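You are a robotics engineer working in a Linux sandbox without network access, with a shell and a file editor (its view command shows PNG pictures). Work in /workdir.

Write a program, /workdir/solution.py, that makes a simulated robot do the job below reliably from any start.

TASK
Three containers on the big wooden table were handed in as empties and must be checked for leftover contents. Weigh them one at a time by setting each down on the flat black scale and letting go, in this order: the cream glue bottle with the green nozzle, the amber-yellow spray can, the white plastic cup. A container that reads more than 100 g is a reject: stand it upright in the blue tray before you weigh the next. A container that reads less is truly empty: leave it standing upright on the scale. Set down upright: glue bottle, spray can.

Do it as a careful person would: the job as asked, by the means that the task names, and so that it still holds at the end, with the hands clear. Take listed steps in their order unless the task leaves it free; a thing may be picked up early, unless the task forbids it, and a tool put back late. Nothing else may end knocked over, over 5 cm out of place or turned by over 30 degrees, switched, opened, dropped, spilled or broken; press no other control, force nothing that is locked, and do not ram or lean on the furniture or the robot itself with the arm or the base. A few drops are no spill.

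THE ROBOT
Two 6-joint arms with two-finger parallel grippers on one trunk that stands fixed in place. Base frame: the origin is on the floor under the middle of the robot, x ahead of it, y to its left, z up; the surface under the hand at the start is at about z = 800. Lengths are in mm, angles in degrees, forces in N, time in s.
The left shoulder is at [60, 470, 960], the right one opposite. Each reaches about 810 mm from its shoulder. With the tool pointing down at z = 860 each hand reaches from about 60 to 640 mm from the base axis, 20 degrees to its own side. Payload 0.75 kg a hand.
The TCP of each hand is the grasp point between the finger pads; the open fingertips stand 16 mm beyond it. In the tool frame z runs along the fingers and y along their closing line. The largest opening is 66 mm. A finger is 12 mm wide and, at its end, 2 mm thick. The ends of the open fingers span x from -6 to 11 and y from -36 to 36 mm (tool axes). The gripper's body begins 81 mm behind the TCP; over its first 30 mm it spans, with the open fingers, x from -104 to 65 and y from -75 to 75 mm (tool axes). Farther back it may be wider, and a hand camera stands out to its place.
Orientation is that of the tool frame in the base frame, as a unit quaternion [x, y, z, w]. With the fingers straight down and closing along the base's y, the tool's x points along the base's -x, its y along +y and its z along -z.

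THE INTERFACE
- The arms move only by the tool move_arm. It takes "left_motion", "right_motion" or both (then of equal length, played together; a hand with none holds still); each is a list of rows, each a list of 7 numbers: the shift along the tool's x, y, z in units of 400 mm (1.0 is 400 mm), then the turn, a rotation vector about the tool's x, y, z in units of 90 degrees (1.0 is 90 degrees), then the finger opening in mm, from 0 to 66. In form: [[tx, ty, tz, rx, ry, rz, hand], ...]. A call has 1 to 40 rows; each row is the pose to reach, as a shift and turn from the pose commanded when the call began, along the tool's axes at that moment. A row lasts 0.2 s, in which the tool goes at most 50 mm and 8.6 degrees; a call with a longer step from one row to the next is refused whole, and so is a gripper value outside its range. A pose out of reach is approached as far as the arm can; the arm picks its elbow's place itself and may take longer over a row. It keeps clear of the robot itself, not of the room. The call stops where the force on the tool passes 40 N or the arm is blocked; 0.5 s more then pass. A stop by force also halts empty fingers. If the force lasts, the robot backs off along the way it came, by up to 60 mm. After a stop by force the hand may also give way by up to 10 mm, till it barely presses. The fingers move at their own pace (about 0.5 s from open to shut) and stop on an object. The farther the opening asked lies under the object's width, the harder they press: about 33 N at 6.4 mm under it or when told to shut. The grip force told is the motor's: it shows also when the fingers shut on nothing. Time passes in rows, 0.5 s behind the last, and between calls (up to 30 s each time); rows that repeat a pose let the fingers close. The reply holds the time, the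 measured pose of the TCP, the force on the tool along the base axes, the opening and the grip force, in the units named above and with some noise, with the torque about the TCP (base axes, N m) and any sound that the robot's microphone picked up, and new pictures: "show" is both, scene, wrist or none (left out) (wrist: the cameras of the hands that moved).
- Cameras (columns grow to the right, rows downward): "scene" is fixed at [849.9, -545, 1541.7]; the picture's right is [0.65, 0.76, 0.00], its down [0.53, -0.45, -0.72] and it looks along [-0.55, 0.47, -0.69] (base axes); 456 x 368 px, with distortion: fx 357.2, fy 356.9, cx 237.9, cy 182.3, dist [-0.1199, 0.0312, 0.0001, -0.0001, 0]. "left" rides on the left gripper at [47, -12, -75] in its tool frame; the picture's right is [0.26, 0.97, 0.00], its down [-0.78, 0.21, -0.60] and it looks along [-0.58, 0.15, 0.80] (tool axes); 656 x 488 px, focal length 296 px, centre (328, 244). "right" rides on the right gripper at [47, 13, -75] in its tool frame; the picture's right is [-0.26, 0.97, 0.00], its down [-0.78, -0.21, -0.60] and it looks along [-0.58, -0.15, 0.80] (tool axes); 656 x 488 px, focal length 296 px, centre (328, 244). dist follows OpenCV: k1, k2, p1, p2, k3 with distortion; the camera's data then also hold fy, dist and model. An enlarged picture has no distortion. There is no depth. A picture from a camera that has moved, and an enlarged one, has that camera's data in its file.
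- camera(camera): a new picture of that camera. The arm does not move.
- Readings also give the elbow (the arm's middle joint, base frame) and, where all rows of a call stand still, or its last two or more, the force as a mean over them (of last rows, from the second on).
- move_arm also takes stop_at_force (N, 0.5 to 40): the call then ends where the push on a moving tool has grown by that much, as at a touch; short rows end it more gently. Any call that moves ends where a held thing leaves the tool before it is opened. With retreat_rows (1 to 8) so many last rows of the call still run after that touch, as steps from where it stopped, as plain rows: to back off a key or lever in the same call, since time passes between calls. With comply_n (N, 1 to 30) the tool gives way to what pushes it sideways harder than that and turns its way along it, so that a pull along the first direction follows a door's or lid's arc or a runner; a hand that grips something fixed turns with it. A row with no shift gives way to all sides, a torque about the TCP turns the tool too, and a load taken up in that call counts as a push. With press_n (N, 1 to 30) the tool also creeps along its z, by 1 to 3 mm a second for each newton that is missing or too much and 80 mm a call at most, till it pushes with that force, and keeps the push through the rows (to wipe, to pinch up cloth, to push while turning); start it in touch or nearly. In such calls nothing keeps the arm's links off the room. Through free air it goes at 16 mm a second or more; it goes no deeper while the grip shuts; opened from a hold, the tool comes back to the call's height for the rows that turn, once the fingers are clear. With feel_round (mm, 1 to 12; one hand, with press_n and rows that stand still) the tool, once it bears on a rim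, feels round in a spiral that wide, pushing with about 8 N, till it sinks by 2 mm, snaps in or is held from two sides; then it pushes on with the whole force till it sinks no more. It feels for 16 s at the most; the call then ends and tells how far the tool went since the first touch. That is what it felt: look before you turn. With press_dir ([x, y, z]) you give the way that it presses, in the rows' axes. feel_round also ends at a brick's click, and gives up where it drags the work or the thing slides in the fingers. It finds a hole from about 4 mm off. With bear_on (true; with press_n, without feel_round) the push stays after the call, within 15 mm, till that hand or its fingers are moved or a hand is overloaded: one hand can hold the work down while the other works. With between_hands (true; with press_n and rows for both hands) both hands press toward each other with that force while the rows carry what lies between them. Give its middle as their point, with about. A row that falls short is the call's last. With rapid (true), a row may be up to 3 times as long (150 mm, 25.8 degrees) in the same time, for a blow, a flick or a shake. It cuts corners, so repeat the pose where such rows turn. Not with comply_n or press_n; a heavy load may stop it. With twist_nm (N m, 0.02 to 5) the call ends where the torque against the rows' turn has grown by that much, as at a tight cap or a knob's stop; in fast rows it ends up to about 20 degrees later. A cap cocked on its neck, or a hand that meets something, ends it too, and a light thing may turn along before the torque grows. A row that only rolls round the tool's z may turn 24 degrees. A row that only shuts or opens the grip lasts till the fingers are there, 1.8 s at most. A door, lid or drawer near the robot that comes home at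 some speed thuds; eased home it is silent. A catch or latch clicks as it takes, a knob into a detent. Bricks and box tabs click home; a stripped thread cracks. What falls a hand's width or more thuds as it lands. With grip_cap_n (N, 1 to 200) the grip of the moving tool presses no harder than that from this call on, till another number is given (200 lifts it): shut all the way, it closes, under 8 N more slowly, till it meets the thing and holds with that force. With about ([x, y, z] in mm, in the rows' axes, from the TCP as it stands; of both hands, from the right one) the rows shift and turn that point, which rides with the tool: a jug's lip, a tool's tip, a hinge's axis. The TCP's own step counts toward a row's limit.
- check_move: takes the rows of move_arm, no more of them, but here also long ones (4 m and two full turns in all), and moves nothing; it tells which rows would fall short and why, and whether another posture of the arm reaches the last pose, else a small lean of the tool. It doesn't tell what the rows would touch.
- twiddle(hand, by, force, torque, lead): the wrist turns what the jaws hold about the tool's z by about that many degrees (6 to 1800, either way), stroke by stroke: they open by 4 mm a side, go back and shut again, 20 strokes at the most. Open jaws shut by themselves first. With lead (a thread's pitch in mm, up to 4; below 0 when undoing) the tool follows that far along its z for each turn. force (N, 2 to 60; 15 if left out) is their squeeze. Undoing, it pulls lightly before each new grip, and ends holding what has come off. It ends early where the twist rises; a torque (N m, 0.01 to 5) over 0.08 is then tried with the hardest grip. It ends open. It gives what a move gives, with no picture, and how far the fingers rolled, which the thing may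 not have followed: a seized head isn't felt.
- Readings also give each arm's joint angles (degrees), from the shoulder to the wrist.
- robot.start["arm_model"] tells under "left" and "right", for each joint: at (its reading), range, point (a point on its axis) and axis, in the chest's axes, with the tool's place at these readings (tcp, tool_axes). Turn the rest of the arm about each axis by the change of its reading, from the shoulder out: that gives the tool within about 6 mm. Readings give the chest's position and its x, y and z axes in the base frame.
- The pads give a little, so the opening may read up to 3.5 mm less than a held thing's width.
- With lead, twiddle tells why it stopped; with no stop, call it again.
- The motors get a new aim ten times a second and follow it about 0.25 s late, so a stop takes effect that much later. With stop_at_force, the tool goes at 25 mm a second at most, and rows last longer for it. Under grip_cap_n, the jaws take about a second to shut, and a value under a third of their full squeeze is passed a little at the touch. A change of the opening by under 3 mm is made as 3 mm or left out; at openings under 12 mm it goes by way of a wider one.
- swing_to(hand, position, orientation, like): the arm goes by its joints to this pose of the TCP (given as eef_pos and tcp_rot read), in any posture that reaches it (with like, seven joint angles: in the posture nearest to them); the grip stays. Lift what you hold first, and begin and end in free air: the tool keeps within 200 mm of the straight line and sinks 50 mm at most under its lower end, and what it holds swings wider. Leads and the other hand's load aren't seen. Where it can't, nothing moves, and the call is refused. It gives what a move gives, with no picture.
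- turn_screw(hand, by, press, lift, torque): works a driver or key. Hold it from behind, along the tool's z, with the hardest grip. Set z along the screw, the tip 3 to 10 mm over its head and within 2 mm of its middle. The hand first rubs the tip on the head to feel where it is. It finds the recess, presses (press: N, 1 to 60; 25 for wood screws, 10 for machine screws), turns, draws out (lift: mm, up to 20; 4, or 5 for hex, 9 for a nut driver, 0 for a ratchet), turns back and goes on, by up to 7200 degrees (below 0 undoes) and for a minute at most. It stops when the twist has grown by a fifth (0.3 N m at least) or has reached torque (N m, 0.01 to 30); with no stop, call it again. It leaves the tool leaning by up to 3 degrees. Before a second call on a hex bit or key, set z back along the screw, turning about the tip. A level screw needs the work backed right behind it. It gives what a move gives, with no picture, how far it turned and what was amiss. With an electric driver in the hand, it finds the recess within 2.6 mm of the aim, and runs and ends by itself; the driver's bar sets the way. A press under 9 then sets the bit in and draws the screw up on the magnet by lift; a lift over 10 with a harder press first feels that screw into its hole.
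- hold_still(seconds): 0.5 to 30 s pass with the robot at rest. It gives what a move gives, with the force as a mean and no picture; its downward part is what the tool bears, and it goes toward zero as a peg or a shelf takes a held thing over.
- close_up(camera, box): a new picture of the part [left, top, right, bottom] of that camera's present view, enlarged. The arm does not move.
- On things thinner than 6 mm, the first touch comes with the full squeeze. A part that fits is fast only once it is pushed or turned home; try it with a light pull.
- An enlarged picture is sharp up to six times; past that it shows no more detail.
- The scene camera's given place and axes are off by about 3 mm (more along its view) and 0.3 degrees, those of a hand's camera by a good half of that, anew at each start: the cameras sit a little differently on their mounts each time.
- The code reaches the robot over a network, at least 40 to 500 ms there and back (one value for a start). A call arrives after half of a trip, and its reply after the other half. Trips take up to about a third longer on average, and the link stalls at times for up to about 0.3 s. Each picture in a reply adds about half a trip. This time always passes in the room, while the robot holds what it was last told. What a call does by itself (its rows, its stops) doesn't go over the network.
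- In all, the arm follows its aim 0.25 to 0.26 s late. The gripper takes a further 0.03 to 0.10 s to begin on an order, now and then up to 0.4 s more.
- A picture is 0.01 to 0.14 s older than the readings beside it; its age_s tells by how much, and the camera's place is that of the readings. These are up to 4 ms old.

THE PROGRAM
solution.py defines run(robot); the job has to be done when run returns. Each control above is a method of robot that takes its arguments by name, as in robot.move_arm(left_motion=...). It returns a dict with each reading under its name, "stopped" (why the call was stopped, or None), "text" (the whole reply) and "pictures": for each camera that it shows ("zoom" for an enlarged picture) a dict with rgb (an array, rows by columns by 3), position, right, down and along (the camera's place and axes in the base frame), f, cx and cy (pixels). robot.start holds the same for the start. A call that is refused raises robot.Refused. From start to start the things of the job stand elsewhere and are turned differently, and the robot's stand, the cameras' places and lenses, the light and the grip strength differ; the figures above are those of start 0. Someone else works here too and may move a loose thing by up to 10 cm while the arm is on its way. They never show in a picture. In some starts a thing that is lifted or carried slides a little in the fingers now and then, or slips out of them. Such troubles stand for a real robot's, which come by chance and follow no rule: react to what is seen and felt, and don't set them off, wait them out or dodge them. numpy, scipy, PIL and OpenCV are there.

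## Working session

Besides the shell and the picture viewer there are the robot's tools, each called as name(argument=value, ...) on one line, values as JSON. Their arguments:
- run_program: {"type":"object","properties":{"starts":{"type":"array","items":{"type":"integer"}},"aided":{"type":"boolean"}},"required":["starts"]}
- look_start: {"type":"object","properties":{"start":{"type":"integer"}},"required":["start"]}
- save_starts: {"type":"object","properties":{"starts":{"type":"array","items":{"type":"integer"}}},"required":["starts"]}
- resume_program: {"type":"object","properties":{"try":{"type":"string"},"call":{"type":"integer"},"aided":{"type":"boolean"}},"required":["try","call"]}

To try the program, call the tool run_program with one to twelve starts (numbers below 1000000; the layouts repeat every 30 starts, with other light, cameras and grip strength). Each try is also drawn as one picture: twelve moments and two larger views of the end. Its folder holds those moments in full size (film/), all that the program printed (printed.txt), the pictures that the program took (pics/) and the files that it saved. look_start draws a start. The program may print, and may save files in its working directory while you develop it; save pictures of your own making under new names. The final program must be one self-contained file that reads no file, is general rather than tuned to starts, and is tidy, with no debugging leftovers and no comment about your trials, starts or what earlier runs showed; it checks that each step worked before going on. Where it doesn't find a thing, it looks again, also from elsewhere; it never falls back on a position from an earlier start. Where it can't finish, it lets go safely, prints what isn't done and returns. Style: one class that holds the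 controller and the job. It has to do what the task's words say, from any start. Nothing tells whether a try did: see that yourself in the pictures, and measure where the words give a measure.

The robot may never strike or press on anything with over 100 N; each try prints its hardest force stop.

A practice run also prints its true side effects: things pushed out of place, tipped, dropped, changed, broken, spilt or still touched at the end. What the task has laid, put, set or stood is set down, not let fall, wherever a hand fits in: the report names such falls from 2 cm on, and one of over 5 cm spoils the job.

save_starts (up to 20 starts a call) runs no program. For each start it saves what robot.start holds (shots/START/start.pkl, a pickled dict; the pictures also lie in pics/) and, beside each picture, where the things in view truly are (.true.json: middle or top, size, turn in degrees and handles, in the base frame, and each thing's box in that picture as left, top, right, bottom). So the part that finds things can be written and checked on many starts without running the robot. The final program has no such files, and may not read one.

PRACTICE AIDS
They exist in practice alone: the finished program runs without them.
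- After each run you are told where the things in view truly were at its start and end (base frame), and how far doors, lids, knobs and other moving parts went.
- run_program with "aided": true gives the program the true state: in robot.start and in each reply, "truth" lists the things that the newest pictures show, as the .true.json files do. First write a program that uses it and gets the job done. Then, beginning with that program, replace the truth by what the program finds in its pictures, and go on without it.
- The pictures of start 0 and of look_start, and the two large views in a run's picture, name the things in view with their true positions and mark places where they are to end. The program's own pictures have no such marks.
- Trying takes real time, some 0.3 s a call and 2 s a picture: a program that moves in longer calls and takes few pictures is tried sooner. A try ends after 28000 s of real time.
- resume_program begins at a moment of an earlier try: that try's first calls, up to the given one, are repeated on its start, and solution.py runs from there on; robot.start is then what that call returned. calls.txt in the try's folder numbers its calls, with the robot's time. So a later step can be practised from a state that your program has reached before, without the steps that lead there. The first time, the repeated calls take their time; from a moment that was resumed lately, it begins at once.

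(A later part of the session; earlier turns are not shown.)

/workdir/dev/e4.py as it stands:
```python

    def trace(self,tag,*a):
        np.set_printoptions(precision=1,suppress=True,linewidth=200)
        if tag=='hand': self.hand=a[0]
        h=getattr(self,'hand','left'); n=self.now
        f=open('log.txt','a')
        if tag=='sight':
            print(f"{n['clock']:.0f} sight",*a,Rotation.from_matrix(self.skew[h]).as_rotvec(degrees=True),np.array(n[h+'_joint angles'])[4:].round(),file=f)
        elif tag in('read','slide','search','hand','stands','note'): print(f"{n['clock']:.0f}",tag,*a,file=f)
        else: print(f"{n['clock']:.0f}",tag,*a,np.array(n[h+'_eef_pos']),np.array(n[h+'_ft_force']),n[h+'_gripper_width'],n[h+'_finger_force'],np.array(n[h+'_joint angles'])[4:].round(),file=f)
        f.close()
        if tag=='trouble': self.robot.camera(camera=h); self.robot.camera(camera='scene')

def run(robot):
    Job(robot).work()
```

```bash
cd /workdir && cat mk.sh && wc -l dev/p0.py dev/p1.py dev/p2.py dev/e4.py && cat dev/p0.py
```

```text
cd /workdir; cat dev/p0.py dev/p1.py dev/p2.py dev/e4.py > solution.py; python -c "import solution"
  295 dev/p0.py
  461 dev/p1.py
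  100 dev/p2.py
   15 dev/e4.py
  871 total
"""Weigh three containers on the scale and stand the rejects in the blue tray."""

import cv2
import numpy as np
from scipy.sparse import coo_matrix
from scipy.sparse.csgraph import dijkstra
from scipy.spatial.transform import Rotation

UP = np.array([0.0, 0.0, 1.0])
TABLE = 800.0
SHOULDER = {"left": np.array([60.0, 470.0, 960.0]), "right": np.array([60.0, -470.0, 960.0])}
ZONE = ((220.0, 680.0), (-620.0, 520.0))
ORDER = ("bottle", "can", "cup")
LIMIT = 100
ATTEMPTS = 6


def unit(vectors):
    return vectors / (np.linalg.norm(vectors, axis=-1, keepdims=True) + 1e-9)


def turned(vector):
    return Rotation.from_rotvec(vector).as_matrix()


def side(heights, radii, weight):
    """Both flanks of a round thing, as rows of height, radius, bearing, kind and weight."""
    return [(z, r, b, 0, weight) for z, r in np.broadcast(heights, radii) for b in (90, -90)]


def arc(height, radius, first, last, way, weight):
    """A level ring between two bearings from the camera; its colour ends upward (1) or downward (-1)."""
    return [(height, radius, s * b, way, weight) for b in range(first, last + 1, 8) for s in (1, -1)]


def dome(height, radius, weight):
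    return [(height, radius, s * b, 2, weight) for b in range(25, 86, 10) for s in (1, -1)]


# The outline of each thing, in parts of one colour. A round thing leans about its "mark" height.
ROUND = {
    "bottle": dict(mark=168.0, parts={
        "green": side(range(162, 175, 3), 16.0, 1.0) + side((188, 193, 198, 203), (4.7, 4.2, 3.7, 3.2), 0.6)
        + arc(160, 16.0, 4, 60, -1, 0.8) + arc(175, 16.0, 112, 136, 1, 0.3)}),
    "can": dict(mark=130.0, parts={
        "amber": side(range(113, 144, 4), 32.6, 1.0) + side(range(8, 110, 8), 32.6, 0.5)
        + arc(145, 32.6, 4, 68, 1, 1.5) + arc(3, 32.6, 4, 60, -1, 0.4),
        "grey": dome(146, 32.0, 1.0)}),
    "cup": dict(mark=80.0, parts={
        "white": side(range(12, 80, 11), np.linspace(36.3, 41.0, 7), 1.0) + arc(80, 41.2, 108, 176, 1, 0.7)
        + arc(0, 35.0, 4, 60, -1, 0.4),
        "ridge": arc(80, 40.4, 4, 84, -1, 1.0) + arc(80, 40.4, 100, 176, -1, 1.0)}),
}
BOXES = {"scale": dict(size=(220.0, 170.0, 18.0), turns=45, step=16.0, parts=["black"]),
         "tray": dict(size=(240.0, 340.0, 50.0), turns=90, step=16.0, parts=["blue"]),
         "display": dict(size=(24.0, 60.0, 1.0), turns=45, step=4.0, parts=["lit"])}
DISPLAY_AT = (-86.0, 0.0, 18.0)

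# Where containers are stood: the middle and half size of the scale's pan and of the tray's floor.
BEDS = {"scale": dict(at=(18.0, 0.0, 18.0), half=(73.0, 70.0)), "tray": dict(at=(0.0, 0.0, 4.0), half=(117.0, 167.0))}

# The display's signs as pen strokes, in hundredths of the type size.
STROKES = {
    "0": (28, 64, 16, 59, 11, 44, 11, 25, 16, 10, 28, 5, 39, 10, 44, 25, 44, 44, 39, 59, 28, 64),
    "1": (11, 53, 30, 64, 30, 5, 11, 5, 48, 5),
    "2": (10, 51, 15, 60, 28, 64, 40, 60, 44, 49, 38, 38, 14, 17, 9, 5, 48, 5),
    "3": (10, 52, 16, 61, 28, 64, 40, 60, 43, 50, 38, 39, 25, 35, 39, 32, 45, 20, 40, 8, 28, 4, 15, 7, 9, 17),
    "4": (39, 4, 39, 64, 35, 64, 7, 20, 51, 19),
    "5": (45, 63, 14, 63, 12, 34, 20, 38, 31, 40, 42, 35, 46, 22, 41, 9, 28, 4, 16, 7, 10, 16),
    "6": (44, 56, 38, 62, 29, 64, 17, 59, 11, 44, 11, 25, 16, 10, 29, 4, 41, 9, 45, 22, 41, 35, 30, 39, 12, 30),
    "7": (8, 63, 46, 63, 34, 42, 26, 22, 24, 4),
    "8": (28, 36, 16, 40, 12, 50, 17, 61, 28, 64, 39, 61, 44, 50, 39, 40, 15, 32, 10, 19, 16, 7, 28, 4, 40, 7, 45, 19,
          41, 32, 28, 36),
    "9": (11, 13, 17, 7, 26, 4, 38, 10, 44, 25, 44, 44, 39, 59, 26, 64, 14, 60, 10, 47, 14, 34, 25, 30, 43, 39),
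    "g": (13, -9, 19, -14, 30, -16, 43, -12, 47, 2, 47, 48, 46, 35, 39, 46, 28, 48, 16, 43, 11, 27, 16, 11, 28, 6,
          39, 9, 46, 20)}
LEGIBLE = 0.83

FINGER_EDGES = [((6.5, 32.7, 16.0), (0.5, 32.7, 16.0), (0, -1, 0.3)),
                ((-2.5, 33.0, 13.0), (-14.1, 36.2, -20.0), (-1, 0, 0)),
                ((10.0, 33.0, 12.0), (16.7, 45.9, -20.0), (1, 0, 0))]
FINGER_HULL = np.array([(9.5, 32, 17), (-2.5, 32, 17), (9.5, 36, 17), (-26, 38, -50), (25, 58, -50), (20, 36, -50)])

# Points on the hand, in tool axes: fingers, body and wrist.
HAND = np.array(
    [(x, s * y, z) for z, xs, ys in ((16, (-6, 11), (36,)), (-10, (-11, 16), (33, 45)), (-35, (-20, 22), (35, 56)),
                                     (-60, (-28, 30), (38, 68))) for x in xs for y in ys for s in (1, -1)]
    + [(x, y, z) for z in (-81, -111) for x in (-104, -60, -20, 22, 65) for y in (-75, -50, -25, 0, 25, 50, 75)]
    + [(x, y, z) for z in (-145, -180, -215) for x in (-45, 45) for y in (-40, 0, 40)], float)
OPEN = 66.0
WRIST = 200.0
EASY_STRETCH = 505.0
EASY_RANGE = 630.0
HIGH = 1080.0
LIFT = 30.0
PARK = (250.0, 310.0, 1130.0)
LOOKOUTS = [((270.0, 330.0, 1150.0), -25, 25), ((240.0, 170.0, 1180.0), -20, 15), ((300.0, 420.0, 1150.0), -10, 15)]

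# Least match quality to count a thing as found on the table, and as seen from close by.
FOUND = {"bottle": 0.5, "can": 0.3, "cup": 0.45, "scale": 0.35, "tray": 0.45}
SEEN = {"bottle": 0.5, "can": 0.4, "cup": 0.45}

# How each container is held: the TCP's place from its foot, the tool's tilts from near to far work, the
# halts for a look on the way in, the sideways play, the opening that shows a good grip, how far it may
# slide before it is gripped anew, and its bulk as (radius, height).
GRASP = {
    "bottle": dict(height=166.0, beyond=0.0, aside=0.0, slope=0.0, tilts=(45, 55, 65), halts=(130, 80, 45),
                   play=2.0, width=(24, 36), slack=5.0, release=OPEN, bulk=((31, 150), (20, 205))),
    "can": dict(height=118.0, beyond=0.0, aside=0.0, slope=0.0, tilts=(45, 55, 65), halts=(165, 115, 72, 42),
                play=0.6, width=(56, 65.6), slack=10.0, release=OPEN, bulk=((33, 165), (20, 192))),
    "cup": dict(height=66.0, beyond=6.0, aside=39.5, slope=4.0, tilts=(25, 35, 45), halts=(150, 95, 55),
                play=2.5, width=(1.5, 9), slack=7.0, release=26.0, bulk=((43, 80),)),
}


class Job:
    """Finds, carries and weighs the containers. A step that fails raises RuntimeError and is done anew."""

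    def __init__(self, robot):
        self.robot = robot
        self.now = robot.start
        self.rng = np.random.default_rng(0)
        self.wood = {name: self.wood_colour(pic) for name, pic in robot.start["pictures"].items()}
        self.at = {}
        self.hold = None
        self.aim = {hand: self.pose(hand)[1] for hand in SHOULDER}
        self.opening = {hand: OPEN for hand in SHOULDER}
        self.skew = {hand: np.eye(3) for hand in SHOULDER}
        self.shift = {hand: np.zeros(3) for hand in SHOULDER}
        self.mount = {hand: np.zeros(3) for hand in SHOULDER}
        self.backdrop = {hand: np.zeros(robot.start["pictures"][hand]["rgb"].shape[:2]) for hand in SHOULDER}
        for hand in SHOULDER:
            self.tag(robot.start["pictures"][hand], hand)

    # ------------------------------------------------------------------ pictures

    @staticmethod
    def project(pic, points):
        """Pixel columns and rows of points in the base frame."""
        d = points - pic["position"]
        depth = np.maximum(d @ pic["along"], 1.0)
        x, y = d @ pic["right"] / depth, d @ pic["down"] / depth
        if pic.get("dist") is not None:
            r2 = np.minimum(x * x + y * y, 2.0)
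            bend = 1 + pic["dist"][0] * r2 + pic["dist"][1] * r2 * r2
            x, y = x * bend, y * bend
        return pic["cx"] - 0.5 + pic["f"] * x, pic["cy"] - 0.5 + pic.get("fy", pic["f"]) * y

    def sample(self, pic, image, points):
        """The image's values at points given as rows by columns by 3; NaN outside of it."""
        u, v = self.project(pic, points)
        return cv2.remap(image, u.astype(np.float32), v.astype(np.float32), cv2.INTER_LINEAR,
                         borderMode=cv2.BORDER_CONSTANT, borderValue=(np.nan,) * 3)

    def wood_colour(self, pic):
        """The table's colour in this camera, to which all other colours are related."""
        x, y = np.meshgrid(np.arange(300, 700, 8.0), np.arange(-500, 400, 8.0))
        rgb = self.sample(pic, pic["rgb"].astype(np.float32), np.dstack([x, y, np.full_like(x, TABLE)]))
        rgb = rgb[np.isfinite(rgb).all(axis=2)]
        rgb = rgb[rgb[:, 1] > 0.6 * np.percentile(rgb[:, 1], 90)]
        warmth = (rgb[:, 0] + 6) / (rgb[:, 2] + 6)
        return np.median(rgb[warmth > 0.9 * np.percentile(warmth, 75)], axis=0)

    def colour_map(self, pic, colour, pixel=1.0):
        """How much each pixel looks like this colour, from 0 to 1; pixel is its size in mm."""
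        def ramp(value, low, high):
            return np.clip((value - low) / (high - low), 0, 1)

        rgb = cv2.GaussianBlur(pic["rgb"].astype(np.float32), (0, 0), 0.7)
        log = np.log((rgb + 6) / (self.wood[pic["camera"]] + 6)).astype(np.float32)
        red, yellow, light = log[..., 0] - log[..., 1], log[..., 1] - log[..., 2], log[..., 1]
        cool = -(red + yellow)
        blue = ramp(cool, 0.45, 0.7) * ramp(-yellow, 0.2, 0.35)
        if colour == "green":
            out = ramp(-red, 0.12, 0.45) * ramp(yellow, -0.25, -0.1)
        elif colour == "amber":
            out = ramp(yellow, 0.1, 0.5) * ramp(red, -0.05, 0.05) * ramp(light, -1.7, -1.2)
        elif colour == "blue":
            out = blue
        elif colour == "white":
            out = ramp(cool, 0.02, 0.2) * ramp(light, -1.0, -0.6) * (1 - blue)
        elif colour == "grey":
            out = ramp(cool, 0.02, 0.2) * ramp(light, -1.3, -0.9) * (1 - blue)
        elif colour == "ridge":
            size = 2 * int(max(2, 2.5 / pixel)) + 1
            lift = cv2.morphologyEx(light, cv2.MORPH_TOPHAT, cv2.getStructuringElement(cv2.MORPH_ELLIPSE, (size, size)))
            out = ramp(lift, 0.015, 0.06 if pixel > 1.5 else 0.12) * ramp(light, -0.7, -0.4) * ramp(cool, 0.0, 0.1)
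        elif colour == "black":
            out = np.maximum(ramp(-light, 0.5, 1.1), 0.7 * ramp(cool, 0.1, 0.25)) * (1 - blue)
        else:
            size = 2 * int(3.0 / pixel) + 1
            out = ramp(cv2.morphologyEx(light, cv2.MORPH_CLOSE, np.ones((size, size))), -1.5, 0.4)
        if "fingers" in pic:
            out[pic["fingers"]] = np.nan
        return out

    @staticmethod
    def box_outline(size, poses, eye):
        """Points on a box's outline, the outward way at each, their weights and the room inside them."""
        run = np.linspace(-0.42, 0.42, 10)
        local = np.array([[(s, t), (t, s)][k] for k in (0, 1) for s in (0.5, -0.5) for t in run])
        turn = np.exp(1j * poses[:, 3:4])
        at, out = local * size[:2] @ [1, 1j] * turn, np.trunc(2 * local) @ [1, 1j] * turn
        at, out = (np.dstack([c.real, c.imag, np.zeros(c.shape)]) for c in (at, out))
        points = poses[:, None, :3] + at
        points[..., 2] += np.where(((eye - points) * out).sum(axis=2) > 0, 1.0, size[2])
        return points, out, np.ones(len(local)), np.full(len(local), min(size[:2]) / 2)

    @staticmethod
    def round_outline(rows, mark, poses, eye):
        """The same for a round thing. A pose is the foot's x, y, z, a turn, and the lean along x and y."""
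        z, radius, bearing, kind, weight = np.array(rows, float).T
        bearing = np.radians(bearing)
        to_eye = eye - poses[:, :3]
        far = np.maximum(np.hypot(to_eye[:, :1], to_eye[:, 1:2]), radius + 1)
        angle = np.arctan2(to_eye[:, 1:2], to_eye[:, :1]) + bearing - np.sin(bearing) * np.arcsin(radius / far)
        out = np.dstack([np.cos(angle), np.sin(angle), np.zeros(angle.shape)])
        if kind[0] == 2:
            ray = unit(to_eye - z[0] * UP)[:, None]
            across = unit(np.cross(UP, ray))
            out = across * np.sin(bearing)[:, None] + np.cross(ray, across) * np.cos(bearing)[:, None]
        local = out * radius[:, None] + (z - mark)[:, None] * UP
        lean = poses[:, None, 4:6]
        points = poses[:, None, :3] + mark * UP + np.dstack([
            local[..., :2] + local[..., 2:] * lean, local[..., 2] - (local[..., :2] * lean).sum(axis=2)])
        across = unit(np.cross(np.cross(UP, out), points - eye))
        across *= (np.sign(across[..., 2]) * kind)[..., None]
        return points, np.where(np.abs(kind)[:, None] == 1, across, out), weight, radius

    def contrast(self, pic, image, outline, reach):
        """For each outline: how far the colour lies inside it and not outside, and the weight in view."""
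        points, out, weight, room = outline
        total, seen = 0, 0
        for step in (reach, reach / 3):
            inside = self.sample(pic, image, points - out * np.minimum(step, room)[:, None])
            gain = inside - self.sample(pic, image, points + out * step)
            total = total + np.nan_to_num(gain) @ weight / 2
            seen = seen + np.isfinite(gain) @ weight / 2
        return np.array([total, seen, np.full(len(points), weight.sum())])

    def match(self, pic, images, name, poses, reach):
        """Contrast, weight in view and whole weight of a thing's outline at each pose."""
        if name in BOXES:
            outline = self.box_outline(BOXES[name]["size"], poses, pic["position"])
            return sum(self.contrast(pic, image, outline, reach) for image in images.values())
        total = 0
        for colour, rows in ROUND[name]["parts"].items():
            points, out, weight, room = self.round_outline(rows, ROUND[name]["mark"], poses, pic["position"])
            image, step = images[colour], reach
            if colour == "ridge":
                pixel = np.linalg.norm(pic["position"] - poses[0, :3] - ROUND[name]["mark"] * UP) / pic["f"]
                size = 2 * int(0.35 * reach / pixel) + 1
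                image = cv2.GaussianBlur(cv2.dilate(image, np.ones((size, size))), (size, size), 0)
                room, step = 0 * room, 3 * max(reach, 3.0)
            total = total + self.contrast(pic, image, (points, out, weight, room), step)
        return total

    def climb(self, score, start, spread, coarse, fine):
        """Cross-entropy search for the best score near start, on an ever finer scale."""
        mean, cov = np.array(start, float), np.diag(np.square(spread))
        for reach in np.geomspace(coarse, fine, 12):
            tries = self.rng.multivariate_normal(mean, cov, 240, method="eigh")
            best = tries[np.argsort(-score(tries, reach))[:24]]
            cov = 0.8 * (best - mean).T @ (best - mean) / len(best) + 0.2 * cov
            mean = best.mean(axis=0)
        return mean

    def fit(self, pic, name, centre, span, rise=0.0, lean=0.0):
        """Pose and quality of the best match whose foot lies within span (x, y) and rise of centre."""
        model = ROUND.get(name) or BOXES[name]
        pixel = np.linalg.norm(pic["position"] - centre - model.get("mark", 0) * UP) / pic["f"]
        images = {colour: self.colour_map(pic, colour, pixel) for colour in model["parts"]}
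        step = model.get("step", 7.0 if max(span) > 50 else 4.0)
        turns = np.radians(np.arange(-model["turns"], model["turns"], 7.5)) if name in BOXES else [0.0]

        def line(middle, half):
            return middle + step * np.arange(-(half // step), half // step + 1)

        def score(poses, reach):
            return self.match(pic, images, name, poses, reach)[0]

        grid = np.stack(np.meshgrid(line(centre[0], span[0]), line(centre[1], span[1]), line(centre[2], rise),
                                    turns, [0.0], [0.0]), axis=-1).reshape(-1, 6)
        scores = np.concatenate([score(part, 1.3 * step) for part in np.array_split(grid, 1 + len(grid) // 4000)])
        spread = [step / 2, step / 2, step / 2 * (rise > 0), 0.07 * (name in BOXES), lean, lean]
        fine = max(2.5 * pixel, model.get("step", 4.0) / 4)
        found = []
        for _ in range(4):
            seed = grid[np.argmax(scores)]
            scores[np.linalg.norm(grid[:, :3] - seed[:3], axis=1) < 3 * step] = -np.inf
            pose = self.climb(score, seed, spread, 1.3 * step, fine)
            total, seen, whole = self.match(pic, images, name, pose[None], 2 * fine)[:, 0]
            found.append((total / max(seen, 0.6 * whole), pose))
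        quality, pose = max(found, key=lambda item: item[0])
        return pose, quality
```

```bash
cd /workdir && cat dev/p1.py
```

```text
    # ------------------------------------------------------------------ looking

    def take(self, camera):
        return self.tag(self.robot.camera(camera=camera)["pictures"][camera], camera)

    def tag(self, pic, camera):
        """Names a picture's camera; a hand's picture gets the corrected place and its fingers masked."""
        pic = dict(pic, camera=camera)
        if camera == "scene":
            return pic
        tcp, axes = self.pose(camera)
        width = self.now[camera + "_gripper_width"]
        if width > OPEN - 0.5 and pic["rgb"].shape == self.backdrop[camera].shape + (3,):
            self.find_fingers(pic, tcp, axes)
        pic["position"] = pic["position"] + axes @ self.mount[camera]
        mask = np.zeros(pic["rgb"].shape[:2], np.uint8)
        for sign in (1, -1):
            corners = (FINGER_HULL + [0, (width - OPEN) / 2, 0]) * [1, sign, 1]
            pixels = np.column_stack(self.project(pic, tcp + corners @ axes.T))
            cv2.fillConvexPoly(mask, cv2.convexHull(pixels.round().astype(np.int32)), 1)
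        pic["fingers"] = mask > 0
        skew = axes @ self.skew[camera] @ axes.T
        pic["position"] = tcp + skew @ (pic["position"] - tcp)
        for key in ("right", "down", "along"):
            pic[key] = skew @ pic[key]
        return pic

    def find_fingers(self, pic, tcp, axes):
        """Corrects the hand camera's place on its mount by where the open fingertips show."""
        hand = pic["camera"]
        light = cv2.GaussianBlur(pic["rgb"][..., 1].astype(np.float32), (0, 0), 0.7) / self.wood[hand][1]
        self.backdrop[hand] = np.maximum(self.backdrop[hand], light)
        dark = (1 - np.clip(self.backdrop[hand], 0.25, 1.0)).astype(np.float32)
        run = np.linspace(0, 1, 8)[:, None]
        local = np.vstack([(a + run * np.subtract(b, a)) * [1, s, 1] for a, b, _ in FINGER_EDGES for s in (1, -1)])
        out = np.vstack([np.tile(unit(np.multiply(o, [1, s, 1])), (8, 1)) for _, _, o in FINGER_EDGES for s in (1, -1)])

        def score(shifts, reach):
            points = tcp + (local - shifts[:, None]) @ axes.T
            outline = points, out @ axes.T, np.ones(len(local)), np.full(len(local), 3.0)
            return self.contrast(pic, dark, outline, reach)[0] - 0.01 * np.square(shifts).sum(axis=1)

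        self.mount[hand] = self.climb(score, np.zeros(3), np.full(3, 1.5), 3.0, 0.9)

    def zoom(self, pic, point, half):
        """An enlarged picture of what lies within half mm of a point; None if that is out of view."""
        u, v = self.project(pic, point)
        height, width = pic["rgb"].shape[:2]
        if not (0 < u < width and 0 < v < height):
            return None
        size = max(half * pic["f"] / ((point - pic["position"]) @ pic["along"]), height / 12)
        box = np.clip([u - size, v - size, u + size, v + size], 0, [width, height] * 2)
        reply = self.robot.close_up(camera=pic["camera"], box=[int(b) for b in box])
        return self.tag(reply["pictures"]["zoom"], pic["camera"])

    def floor_under(self, point):
        """Height of what a thing stands on at this place."""
        for box, bed in BEDS.items():
            if box in self.at and self.inset(box, point) > 0:
                return TABLE + bed["at"][2]
        return TABLE

    def on_box(self, box, local):
        """Points given in a box's own axes, in the base frame."""
        return self.at[box][:3] + local @ turned(self.at[box][3] * UP).T

    def inset(self, name, points):
        """How far points lie inside a box's footprint."""
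        pose, (length, width, _) = self.at[name], BOXES[name]["size"]
        local = (points[..., :2] - pose[:2]) @ [1, 1j] * np.exp(-1j * pose[3])
        return np.minimum(length / 2 - np.abs(local.real), width / 2 - np.abs(local.imag))

    def search(self, pic, name):
        """Looks for a thing round its last place, or all over the table if it has none. True if found."""
        centre, span = np.array([*np.mean(ZONE, axis=1), TABLE]), np.ptp(ZONE, axis=1) / 2
        if name in self.at:
            centre, span = self.at[name][:3], (120, 120)
        by_hand = pic["camera"] != "scene"
        pose, quality = self.fit(pic, name, centre, span, rise=18 * (by_hand and name in ROUND))
        self.trace("search", pic["camera"], name, round(quality, 2), pose[:4])
        if quality < FOUND[name]:
            return False
        height = TABLE if name in BOXES else self.floor_under(pose)
        if not by_hand and abs(height - pose[2]) > 5:
            pose = self.fit(pic, name, np.array([*pose[:2], height]), (35, 35))[0]
        self.at[name] = np.array([*pose[:2], height, pose[3]])
        return True

    def survey(self, names):
        """Brings the places of these things up to date from the scene camera; returns those it missed."""
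        pic = self.take("scene")
        return [name for name in names if not self.search(pic, name)]

    def locate(self, names):
        """Finds things, with the hands' cameras where the scene camera fails and their place is unknown."""
        missing = [name for name in self.survey(names) if name not in self.at]
        for place, turn, tilt in LOOKOUTS:
            for hand, sign in (("left", 1), ("right", -1)):
                if missing:
                    self.travel(hand, np.multiply(place, [1, sign, 1]), self.frame(np.radians(turn * sign), tilt))
                    pic = self.take(hand)
                    missing = [name for name in self.survey(missing) if not self.search(pic, name)]
        return missing

    # ------------------------------------------------------------------ moving

    def pose(self, hand):
        return np.array(self.now[hand + "_eef_pos"]), Rotation.from_quat(self.now[hand + "_tcp_rot"]).as_matrix()

    @staticmethod
    def frame(heading, tilt):
        """Tool axes with the fingers closing level and tilted up from straight down along heading."""
        return Rotation.from_euler("yz", [np.pi - np.radians(tilt), heading]).as_matrix()

    @staticmethod
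    def heading(hand, points):
        return np.arctan2(points[..., 1] - SHOULDER[hand][1], points[..., 0] - SHOULDER[hand][0])

    def move(self, hand, path, pace=40.0, hold=0, **options):
        """Goes through (position, axes) poses as they are read, pace mm a row; returns why it stopped."""
        poses = [self.pose(hand)]
        for position, axes in path:
            start, begun = poses[-1]
            turn = Rotation.from_matrix(begun.T @ axes).as_rotvec()
            count = int(np.ceil(max(np.linalg.norm(position - start) / pace, np.linalg.norm(turn) / 0.12, 1)))
            poses += [(start + (position - start) * k / count, begun @ turned(turn * k / count))
                      for k in range(1, count + 1)]
        poses += poses[-1:] * hold
        for first in range(0, len(poses) - 1, 40):
            start, begun = poses[first]
            turns = [Rotation.from_matrix(begun.T @ axes).as_rotvec() for _, axes in poses[first + 1:first + 41]]
            rows = [[*(self.aim[hand].T @ (position - start) / 400), *(turn / (np.pi / 2)), self.opening[hand]]
                    for (position, _), turn in zip(poses[first + 1:], turns)]
            self.now = self.robot.move_arm(**{hand + "_motion": np.array(rows).tolist()}, **options)
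            self.aim[hand] = self.aim[hand] @ turned(turns[-1])
            if self.now["stopped"] or Rotation.from_matrix(self.aim[hand].T @ self.pose(hand)[1]).magnitude() > 0.07:
                self.aim[hand] = self.pose(hand)[1]
            if self.now["stopped"]:
                return self.now["stopped"]
        return None

    def follow(self, hand, path, pace, within):
        """Goes along a path, makes up for what the soft joints fall short by, and checks the arrival."""
        for _ in range(4):
            stopped = self.move(hand, path, pace)
            miss = np.linalg.norm(self.pose(hand)[0] - path[-1][0])
            if stopped or miss > 45:
                break
            if miss < within:
                return
            path = path[-1:]
        if stopped or miss > 2 * within + 4:
            raise RuntimeError(stopped or f"the {hand} hand fell short by {miss:.0f} mm")

    def grip(self, hand, opening):
        """Opens or shuts the fingers and waits until they have come to rest."""
        self.opening[hand] = opening
        for _ in range(5):
            width = self.now[hand + "_gripper_width"]
            self.move(hand, [self.pose(hand)], hold=2)
            if abs(width - self.now[hand + "_gripper_width"]) < 0.5:
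                break

    def travel(self, hand, position, axes):
        """Takes an empty hand to a pose by way of a height above everything."""
        start, begun = self.pose(hand)
        path = [(np.array([*start[:2], max(start[2], HIGH + 15)]), begun)]
        goal = np.array([*position[:2], max(position[2], HIGH + 15)])
        swing = np.array([self.heading(hand, start), self.heading(hand, goal)])
        radius = np.linalg.norm(np.array([start, goal])[:, :2] - SHOULDER[hand][:2], axis=1)
        turn = Rotation.from_matrix(begun.T @ axes).as_rotvec()
        count = 1 + int(abs(swing[1] - swing[0]) / 0.35)
        for share in np.arange(1, count + 1) / count:
            angle, far = swing @ [1 - share, share], radius @ [1 - share, share]
            height = path[0][0][2] * (1 - share) + goal[2] * share
            path.append((np.array([*(SHOULDER[hand][:2] + far * np.array([np.cos(angle), np.sin(angle)])), height]),
                         begun @ turned(turn * share)))
        self.follow(hand, path + [(position, axes)], 45.0, 30.0)

    def park(self, hand):
        place = np.multiply(PARK, [1, 1 if hand == "left" else -1, 1])
        if np.linalg.norm(self.pose(hand)[0] - place) > 40:
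            self.travel(hand, place, self.frame(self.heading(hand, place), 25))

    # ------------------------------------------------------------------ room

    def clearance(self, points, but=()):
        """Distance of points from the nearest known thing."""
        best = np.full(points.shape[:-1], 200.0)
        for name, pose in self.at.items():
            if name in but:
                continue
            if name in BOXES:
                inset = self.inset(name, points)
                solids = [(np.abs(inset - 3) - 3 if name == "tray" else -inset, BOXES[name]["size"][2])]
            else:
                far = np.linalg.norm(points[..., :2] - pose[:2], axis=-1)
                solids = [(far - radius, height) for radius, height in GRASP[name]["bulk"]]
            for aside, height in solids:
                above = points[..., 2] - pose[2] - height
                best = np.minimum(best, np.where((aside > 0) & (above > 0), np.hypot(aside, above),
                                                 np.maximum(aside, above)))
        return best

    def hand_room(self, tcps, headings, tilt, but=()):
        """Clearance of a hand at each of these places and headings."""
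        local = HAND @ self.frame(0.0, tilt).T
        flat = local[:, :2] @ [1, 1j] * np.exp(1j * np.asarray(headings))[..., None]
        points = tcps[..., None, :] + np.stack([flat.real, flat.imag, np.broadcast_to(local[:, 2], flat.shape)], -1)
        return self.clearance(points, but).min(axis=-1)

    @staticmethod
    def stretch(hand, name, tilt, places):
        """The wrist's greatest distance from the shoulder while the hand lifts a thing at these places."""
        far = np.linalg.norm(places[:, :2] - SHOULDER[hand][:2], axis=1) - WRIST * np.sin(np.radians(tilt))
        high = places[:, 2] + LIFT + GRASP[name]["height"] + WRIST * np.cos(np.radians(tilt))
        return np.hypot(far, high - SHOULDER[hand][2]).max()

    def grasp_pose(self, hold, foot, heading):
        """The TCP's place and axes for holding a thing whose foot is here."""
        grasp = GRASP[hold["name"]]
        axes = self.frame(heading, hold["tilt"])
        ahead = np.array([np.cos(heading), np.sin(heading), 0])
        tcp = foot[:3] + grasp["height"] * UP + grasp["beyond"] * ahead + hold["wall"] * grasp["aside"] * axes[:, 1]
        return tcp, turned(-ahead * hold["wall"] * np.radians(grasp["slope"])) @ axes

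    def choose_hold(self, name, goal):
        """The hand and tilt that spare the arm a full stretch, and the swerve and side with most room."""
        foot, tilts = self.at[name][:3], GRASP[name]["tilts"]
        places = np.array([foot, goal])
        hand = min(SHOULDER, key=lambda arm: self.stretch(arm, name, tilts[0], places))
        tilt = next((t for t in tilts if self.stretch(hand, name, t, places) < EASY_STRETCH), tilts[-1])

        def merit(hold):
            heading = self.heading(hand, foot) + hold["swerve"]
            tcp, axes = self.grasp_pose(hold, foot, heading)
            way = tcp - np.arange(0, 131, 26.0)[:, None] * axes[:, 2]
            room = self.hand_room(way, heading, tilt, (name, "scale")).min()
            return min(room, 30) - 20 * abs(hold["swerve"]) + 0.01 * room

        return max((dict(name=name, hand=hand, tilt=tilt, swerve=swerve, wall=wall)
                    for swerve in np.radians([0, 10, -10, 20, -20, 35, -35]) for wall in (1, -1)), key=merit)

    def room_at(self, hold, feet):
        """Clearance of the held thing and of the hand from the other containers, at each of these places."""
        name = hold["name"]
        headings = self.heading(hold["hand"], feet) + hold["swerve"]
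        offset = self.grasp_pose(hold, np.zeros(3), 0.0)[0]
        flat = offset[:2] @ [1, 1j] * np.exp(1j * headings)
        tcps = feet + np.column_stack([flat.real, flat.imag, np.full(len(feet), offset[2])])
        return np.minimum(self.hand_room(tcps, headings, hold["tilt"], (name, "scale")),
                          self.clearance(feet, (name, *BOXES)) - GRASP[name]["bulk"][0][0])

    def spot(self, hold, box):
        """A place on the pan or in the tray: off the edges, clear of the others, and in easy reach."""
        half = np.array(BEDS[box]["half"])
        local = np.stack(np.meshgrid(*(np.linspace(15 - h, h - 15, 41) for h in half), [0]), axis=-1).reshape(-1, 3)
        feet = self.on_box(box, local + BEDS[box]["at"])
        margin = (half - np.abs(local[:, :2])).min(axis=1) - GRASP[hold["name"]]["bulk"][0][0]
        room = self.room_at(hold, feet)
        arms = SHOULDER if box == "scale" else [hold["hand"]]
        far = np.max([np.linalg.norm(feet[:, :2] - SHOULDER[arm][:2], axis=1) for arm in arms], axis=0)
        score = np.minimum(margin, 50) + 3 * np.minimum(margin, 15) - 2 * np.maximum(far - EASY_RANGE, 0)
        score += np.minimum(room, 50) / 2 + 8 * np.minimum(room, 10)
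        return feet[np.argmax(score - 3 * self.heading(hold["hand"], feet))]

    def route(self, hold, start, goal, height):
        """A level way for the held thing's foot that keeps it and the hand clear, or None."""
        low, high = np.minimum(start[:2], goal[:2]) - 135, np.maximum(start[:2], goal[:2]) + [15, 135]
        x, y = np.meshgrid(np.arange(max(low[0], ZONE[0][0] + 20), high[0], 10.0),
                           np.arange(low[1], high[1], 10.0), indexing="ij")
        feet = np.dstack([x, y, np.full_like(x, height)]).reshape(-1, 3)
        room = self.room_at(hold, feet)
        far = np.linalg.norm(feet[:, :2] - SHOULDER[hold["hand"]][:2], axis=1)
        cost = 1 + np.square(np.maximum(45 - room, 0) / 10) + np.maximum(280 - far, 0)
        index = np.arange(len(feet)).reshape(x.shape)
        edges = []
        for i, j in ((1, 0), (0, 1), (1, 1), (1, -1), (2, 1), (1, 2), (2, -1), (1, -2)):
            a = index[:x.shape[0] - i, max(-j, 0):x.shape[1] - max(j, 0)].ravel()
            b = a + i * x.shape[1] + j
            edges.append((np.hypot(i, j) * (cost[a] + cost[b]), a, b))
        length, a, b = map(np.concatenate, zip(*edges))
        first, last = (np.linalg.norm(feet[:, :2] - p[:2], axis=1).argmin() for p in (start, goal))
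        before = dijkstra(coo_matrix((length, (a, b)), (len(feet),) * 2).tocsr(), False, first, True)[1]
        cells = [last]
        while cells[-1] != first:
            cells.append(before[cells[-1]])
        if room[cells].min() < min(12, room[first], room[last]):
            return None
        way = np.vstack([[*start[:2], height], feet[cells[-2:0:-1]], [*goal[:2], height]])
        way[1:-1] = (way[:-2] + way[1:-1] + way[2:]) / 3
        return way

    # ------------------------------------------------------------------ handling

    def sight(self, hand, name, expected, span, rise):
        """A thing's mark and upright in the hand's read axes, from its camera; None if it is not seen."""
        tcp, axes = self.pose(hand)
        pose, quality = self.fit(self.take(hand), name, expected, (span, span), rise=rise,
                                 lean=0.0 if name == "bottle" else 0.04)
        self.q = round(quality, 2)
        if quality < SEEN[name]:
            return None
        true = axes @ self.skew[hand]
        return dict(tcp=tcp, axes=axes, mark=true.T @ (pose[:3] + ROUND[name]["mark"] * UP - tcp),
                    up=None if name == "bottle" else true.T @ unit(np.array([*pose[4:6], 1.0])))

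    def reckon(self, hand, name, sights, guess):
        """From several sights of a standing thing: the hand's true skew, and the foot's place as read."""
        last = sights[-1]
        rows = [np.hstack([np.zeros((3, 3)), np.eye(3)]) / 0.06]
        values = [Rotation.from_matrix(self.skew[hand].T @ guess).as_rotvec() / 0.06]
        for sight in sights:
            true = sight["axes"] @ self.skew[hand]
            doubt = np.linalg.norm(sight["tcp"] - last["tcp"]) * 0.006 + np.linalg.norm(sight["mark"]) * 0.002
            weight = np.diag(1 / (np.array([0.8, 0.25, 1.5]) + doubt * np.array([2, 1, 3]))) @ true.T
            rows.append(weight @ np.hstack([np.eye(3), true @ np.cross(np.eye(3), sight["mark"])]))
            values.append(weight @ (sight["tcp"] + true @ sight["mark"]))
            if sight["up"] is not None:
                weight = np.diag([1 / 0.06, 1 / 0.015, 1 / 0.06]) @ true.T
                rows.append(weight @ np.hstack([np.zeros((3, 3)), true @ np.cross(np.eye(3), sight["up"])]))
                values.append(weight @ (true @ sight["up"] - UP))
        answer = np.linalg.lstsq(np.vstack(rows), np.concatenate(values), rcond=None)[0]
        self.skew[hand] = self.skew[hand] @ turned(answer[3:])
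        return last["tcp"] + last["axes"] @ self.skew[hand] @ last["mark"] - ROUND[name]["mark"] * UP

    def halt(self, hand, tcp, axes, back):
        """The pose, as read, this far back from a grasp; the wrist keeps off the shoulder's axis."""
        ahead = unit((tcp - SHOULDER[hand]) * [1, 1, 0])
        position = tcp - back * axes[:, 2]
        short = 55 - (position - WRIST * axes[:, 2] - SHOULDER[hand]) @ ahead
        return position + np.clip(short, 0, 0.4 * back) * ahead, axes @ self.skew[hand].T

    def pick(self, hold):
        """Closes in on a thing under the hand's camera and grips it."""
        hand, name = hold["hand"], hold["name"]
        grasp, guess = GRASP[name], self.skew[hand]
        foot = self.at[name][:3] - self.offset(hand, self.at[name])
        tcp, axes = self.grasp_pose(hold, foot, self.heading(hand, foot) + hold["swerve"])
        self.opening[hand] = OPEN
        self.travel(hand, *self.halt(hand, tcp, axes, grasp["halts"][0]))
        sights, halts, nudges = [], list(grasp["halts"][1:]), 0
        while True:
            sights.append(self.sight(hand, name, foot, *((14, 14) if sights else (42, 28))))
            if sights[-1] is None:
                del self.at[name]
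                raise RuntimeError("it is not where it was")
            foot = self.reckon(hand, name, sights, guess)
            tcp, axes = self.grasp_pose(hold, foot, self.heading(hand, foot) + hold["swerve"])
            miss = axes.T @ (tcp - self.pose(hand)[0])
            self.trace("sight", hand, name, miss, foot, self.q)
            if halts:
                self.follow(hand, [self.halt(hand, tcp, axes, halts.pop(0))], 20.0, 20.0)
            elif abs(miss[1]) > grasp["play"] and nudges < 6:
                nudges += 1
                self.move(hand, [(self.pose(hand)[0] + miss[1] * axes[:, 1], self.pose(hand)[1])])
            else:
                break
        self.follow(hand, [(tcp, self.pose(hand)[1])], 8.0, 4.0)
        self.trace("in", hold["tilt"], axes.T @ (tcp - self.pose(hand)[0]))
        self.grip(hand, 0.0)
        self.trace("grip")
        if not grasp["width"][0] <= self.now[hand + "_gripper_width"] <= grasp["width"][1]:
            raise RuntimeError("the grip missed")
        self.note_hold(hold, foot)

    def note_hold(self, hold, foot):
        """Records how the thing whose foot is read here sits in the hand, and how far the readings are off."""
        hand, name = hold["hand"], hold["name"]
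        tcp, axes = self.pose(hand)
        shift = turned(-self.heading(hand, foot) * UP) @ (self.at[name][:3] - foot)
        if np.linalg.norm(shift[:2]) > 28:
            shift[:2] = self.shift[hand][:2]
        self.shift[hand] = shift
        self.at[name][:3] = foot + self.offset(hand, foot)
        back = turned((hold["swerve"] - np.arctan2(axes[1, 2], axes[0, 2])) * UP)
        self.hold = dict(hold, tcp=back @ (tcp - foot), axes=back @ axes,
                         mark=(axes @ self.skew[hand]).T @ (foot + ROUND[name]["mark"] * UP - tcp))

    def offset(self, hand, point):
        """How far the TCP truly lies from where it is read, as last seen at a grasp."""
        return turned(self.heading(hand, point) * UP) @ self.shift[hand]

    def carry_pose(self, foot):
        """The pose, as read, that puts the held thing's foot here."""
        foot = foot - self.offset(self.hold["hand"], foot)
        turn = turned(self.heading(self.hold["hand"], foot) * UP)
        return foot + turn @ self.hold["tcp"], turn @ self.hold["axes"]

    def held_foot(self):
        """Where the held thing's foot is now."""
        foot = tcp = self.pose(self.hold["hand"])[0]
        for _ in range(3):
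            foot = foot + tcp - self.carry_pose(foot)[0]
        return foot

    def slide(self):
        """How far the held thing has sunk in the fingers, as the hand's camera sees it."""
        hand, name, mark = self.hold["hand"], self.hold["name"], self.hold["mark"]
        if self.now[hand + "_gripper_width"] < GRASP[name]["width"][0]:
            raise RuntimeError("it slipped from the fingers")
        tcp, axes = self.pose(hand)
        true = axes @ self.skew[hand]
        sight = self.sight(hand, name, tcp + true @ mark - (ROUND[name]["mark"] + 14) * UP, 5, 24)
        self.trace("slide", name, self.q, sight and true @ (sight["mark"] - mark))
        return 0.0 if sight is None else max((true @ (mark - sight["mark"]))[2], 0.0)

    def carry(self, goal, height, slack):
        """Lifts the held thing's foot to this height and takes it above the goal."""
        hand, start = self.hold["hand"], self.held_foot()
        way = self.route(self.hold, start, goal, height)
        if way is None:
            way = np.array([[*place[:2], TABLE + 235] for place in (start, goal)])
        self.follow(hand, [self.carry_pose(way[0])], 12.0, 5.0)
        if self.slide() > slack:
            raise RuntimeError("it slid in the fingers")
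        self.follow(hand, [self.carry_pose(foot) for foot in way[1:]], 25.0, 30.0)
        self.trace("carried", self.held_foot() - goal)
        self.follow(hand, [self.carry_pose(goal + (12 + self.slide()) * UP)], 12.0, 4.0)

    def touch_down(self, hand):
        """Lets the hand sink under a light push until it gets no farther."""
        for push in (4, 5, 5, 6, 6, 6, 6, 6):
            height = self.pose(hand)[0][2]
            self.move(hand, [self.pose(hand)], hold=9, press_n=push, press_dir=list(-self.aim[hand][2]))
            if push > 4 and height - self.pose(hand)[0][2] < 1.0:
                break

    def let_go(self, hand, name):
        """Opens the fingers and backs the hand off along them; out of the cup it rises first."""
        self.grip(hand, GRASP[name]["release"])
        self.hold = None
        tcp, axes = self.pose(hand)
        true = axes @ self.skew[hand]
        first = UP if name == "cup" else -true[:, 2]
        path = [(tcp + first * far, axes) for far in (5, 10, 20, 30, 40, 50, 65)]
        self.move(hand, path + [self.halt(hand, tcp, true, GRASP[name]["halts"][0])], 25.0)

    def set_down(self, goal):
        """Lowers the held thing until it stands, lets go, and looks whether it stands there."""
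        hand, name = self.hold["hand"], self.hold["name"]
        self.touch_down(hand)
        self.trace("down", self.held_foot() - goal)
        self.let_go(hand, name)
        self.at[name][:3] = goal
        if self.sight(hand, name, goal - self.offset(hand, goal), 22, 18) is None:
            del self.at[name]
            raise RuntimeError("it doesn't stand where it was put")
        self.trace("stands", self.q)

    def recover(self, hand, name):
        """After a mishap: stands what is still held back where it came from, and frees the hand."""
        if self.hold and self.now[hand + "_gripper_width"] > 1.5:
            home, foot = self.at[name][:3], self.held_foot()
            if np.linalg.norm(foot[:2] - home[:2]) > 15:
                way = self.route(self.hold, foot, home, foot[2] + 10)
                for place in [] if way is None else way[::3].tolist() + [way[-1]]:
                    self.move(hand, [self.carry_pose(np.array(place))], 12.0)
            self.touch_down(hand)
        self.let_go(hand, name)
```

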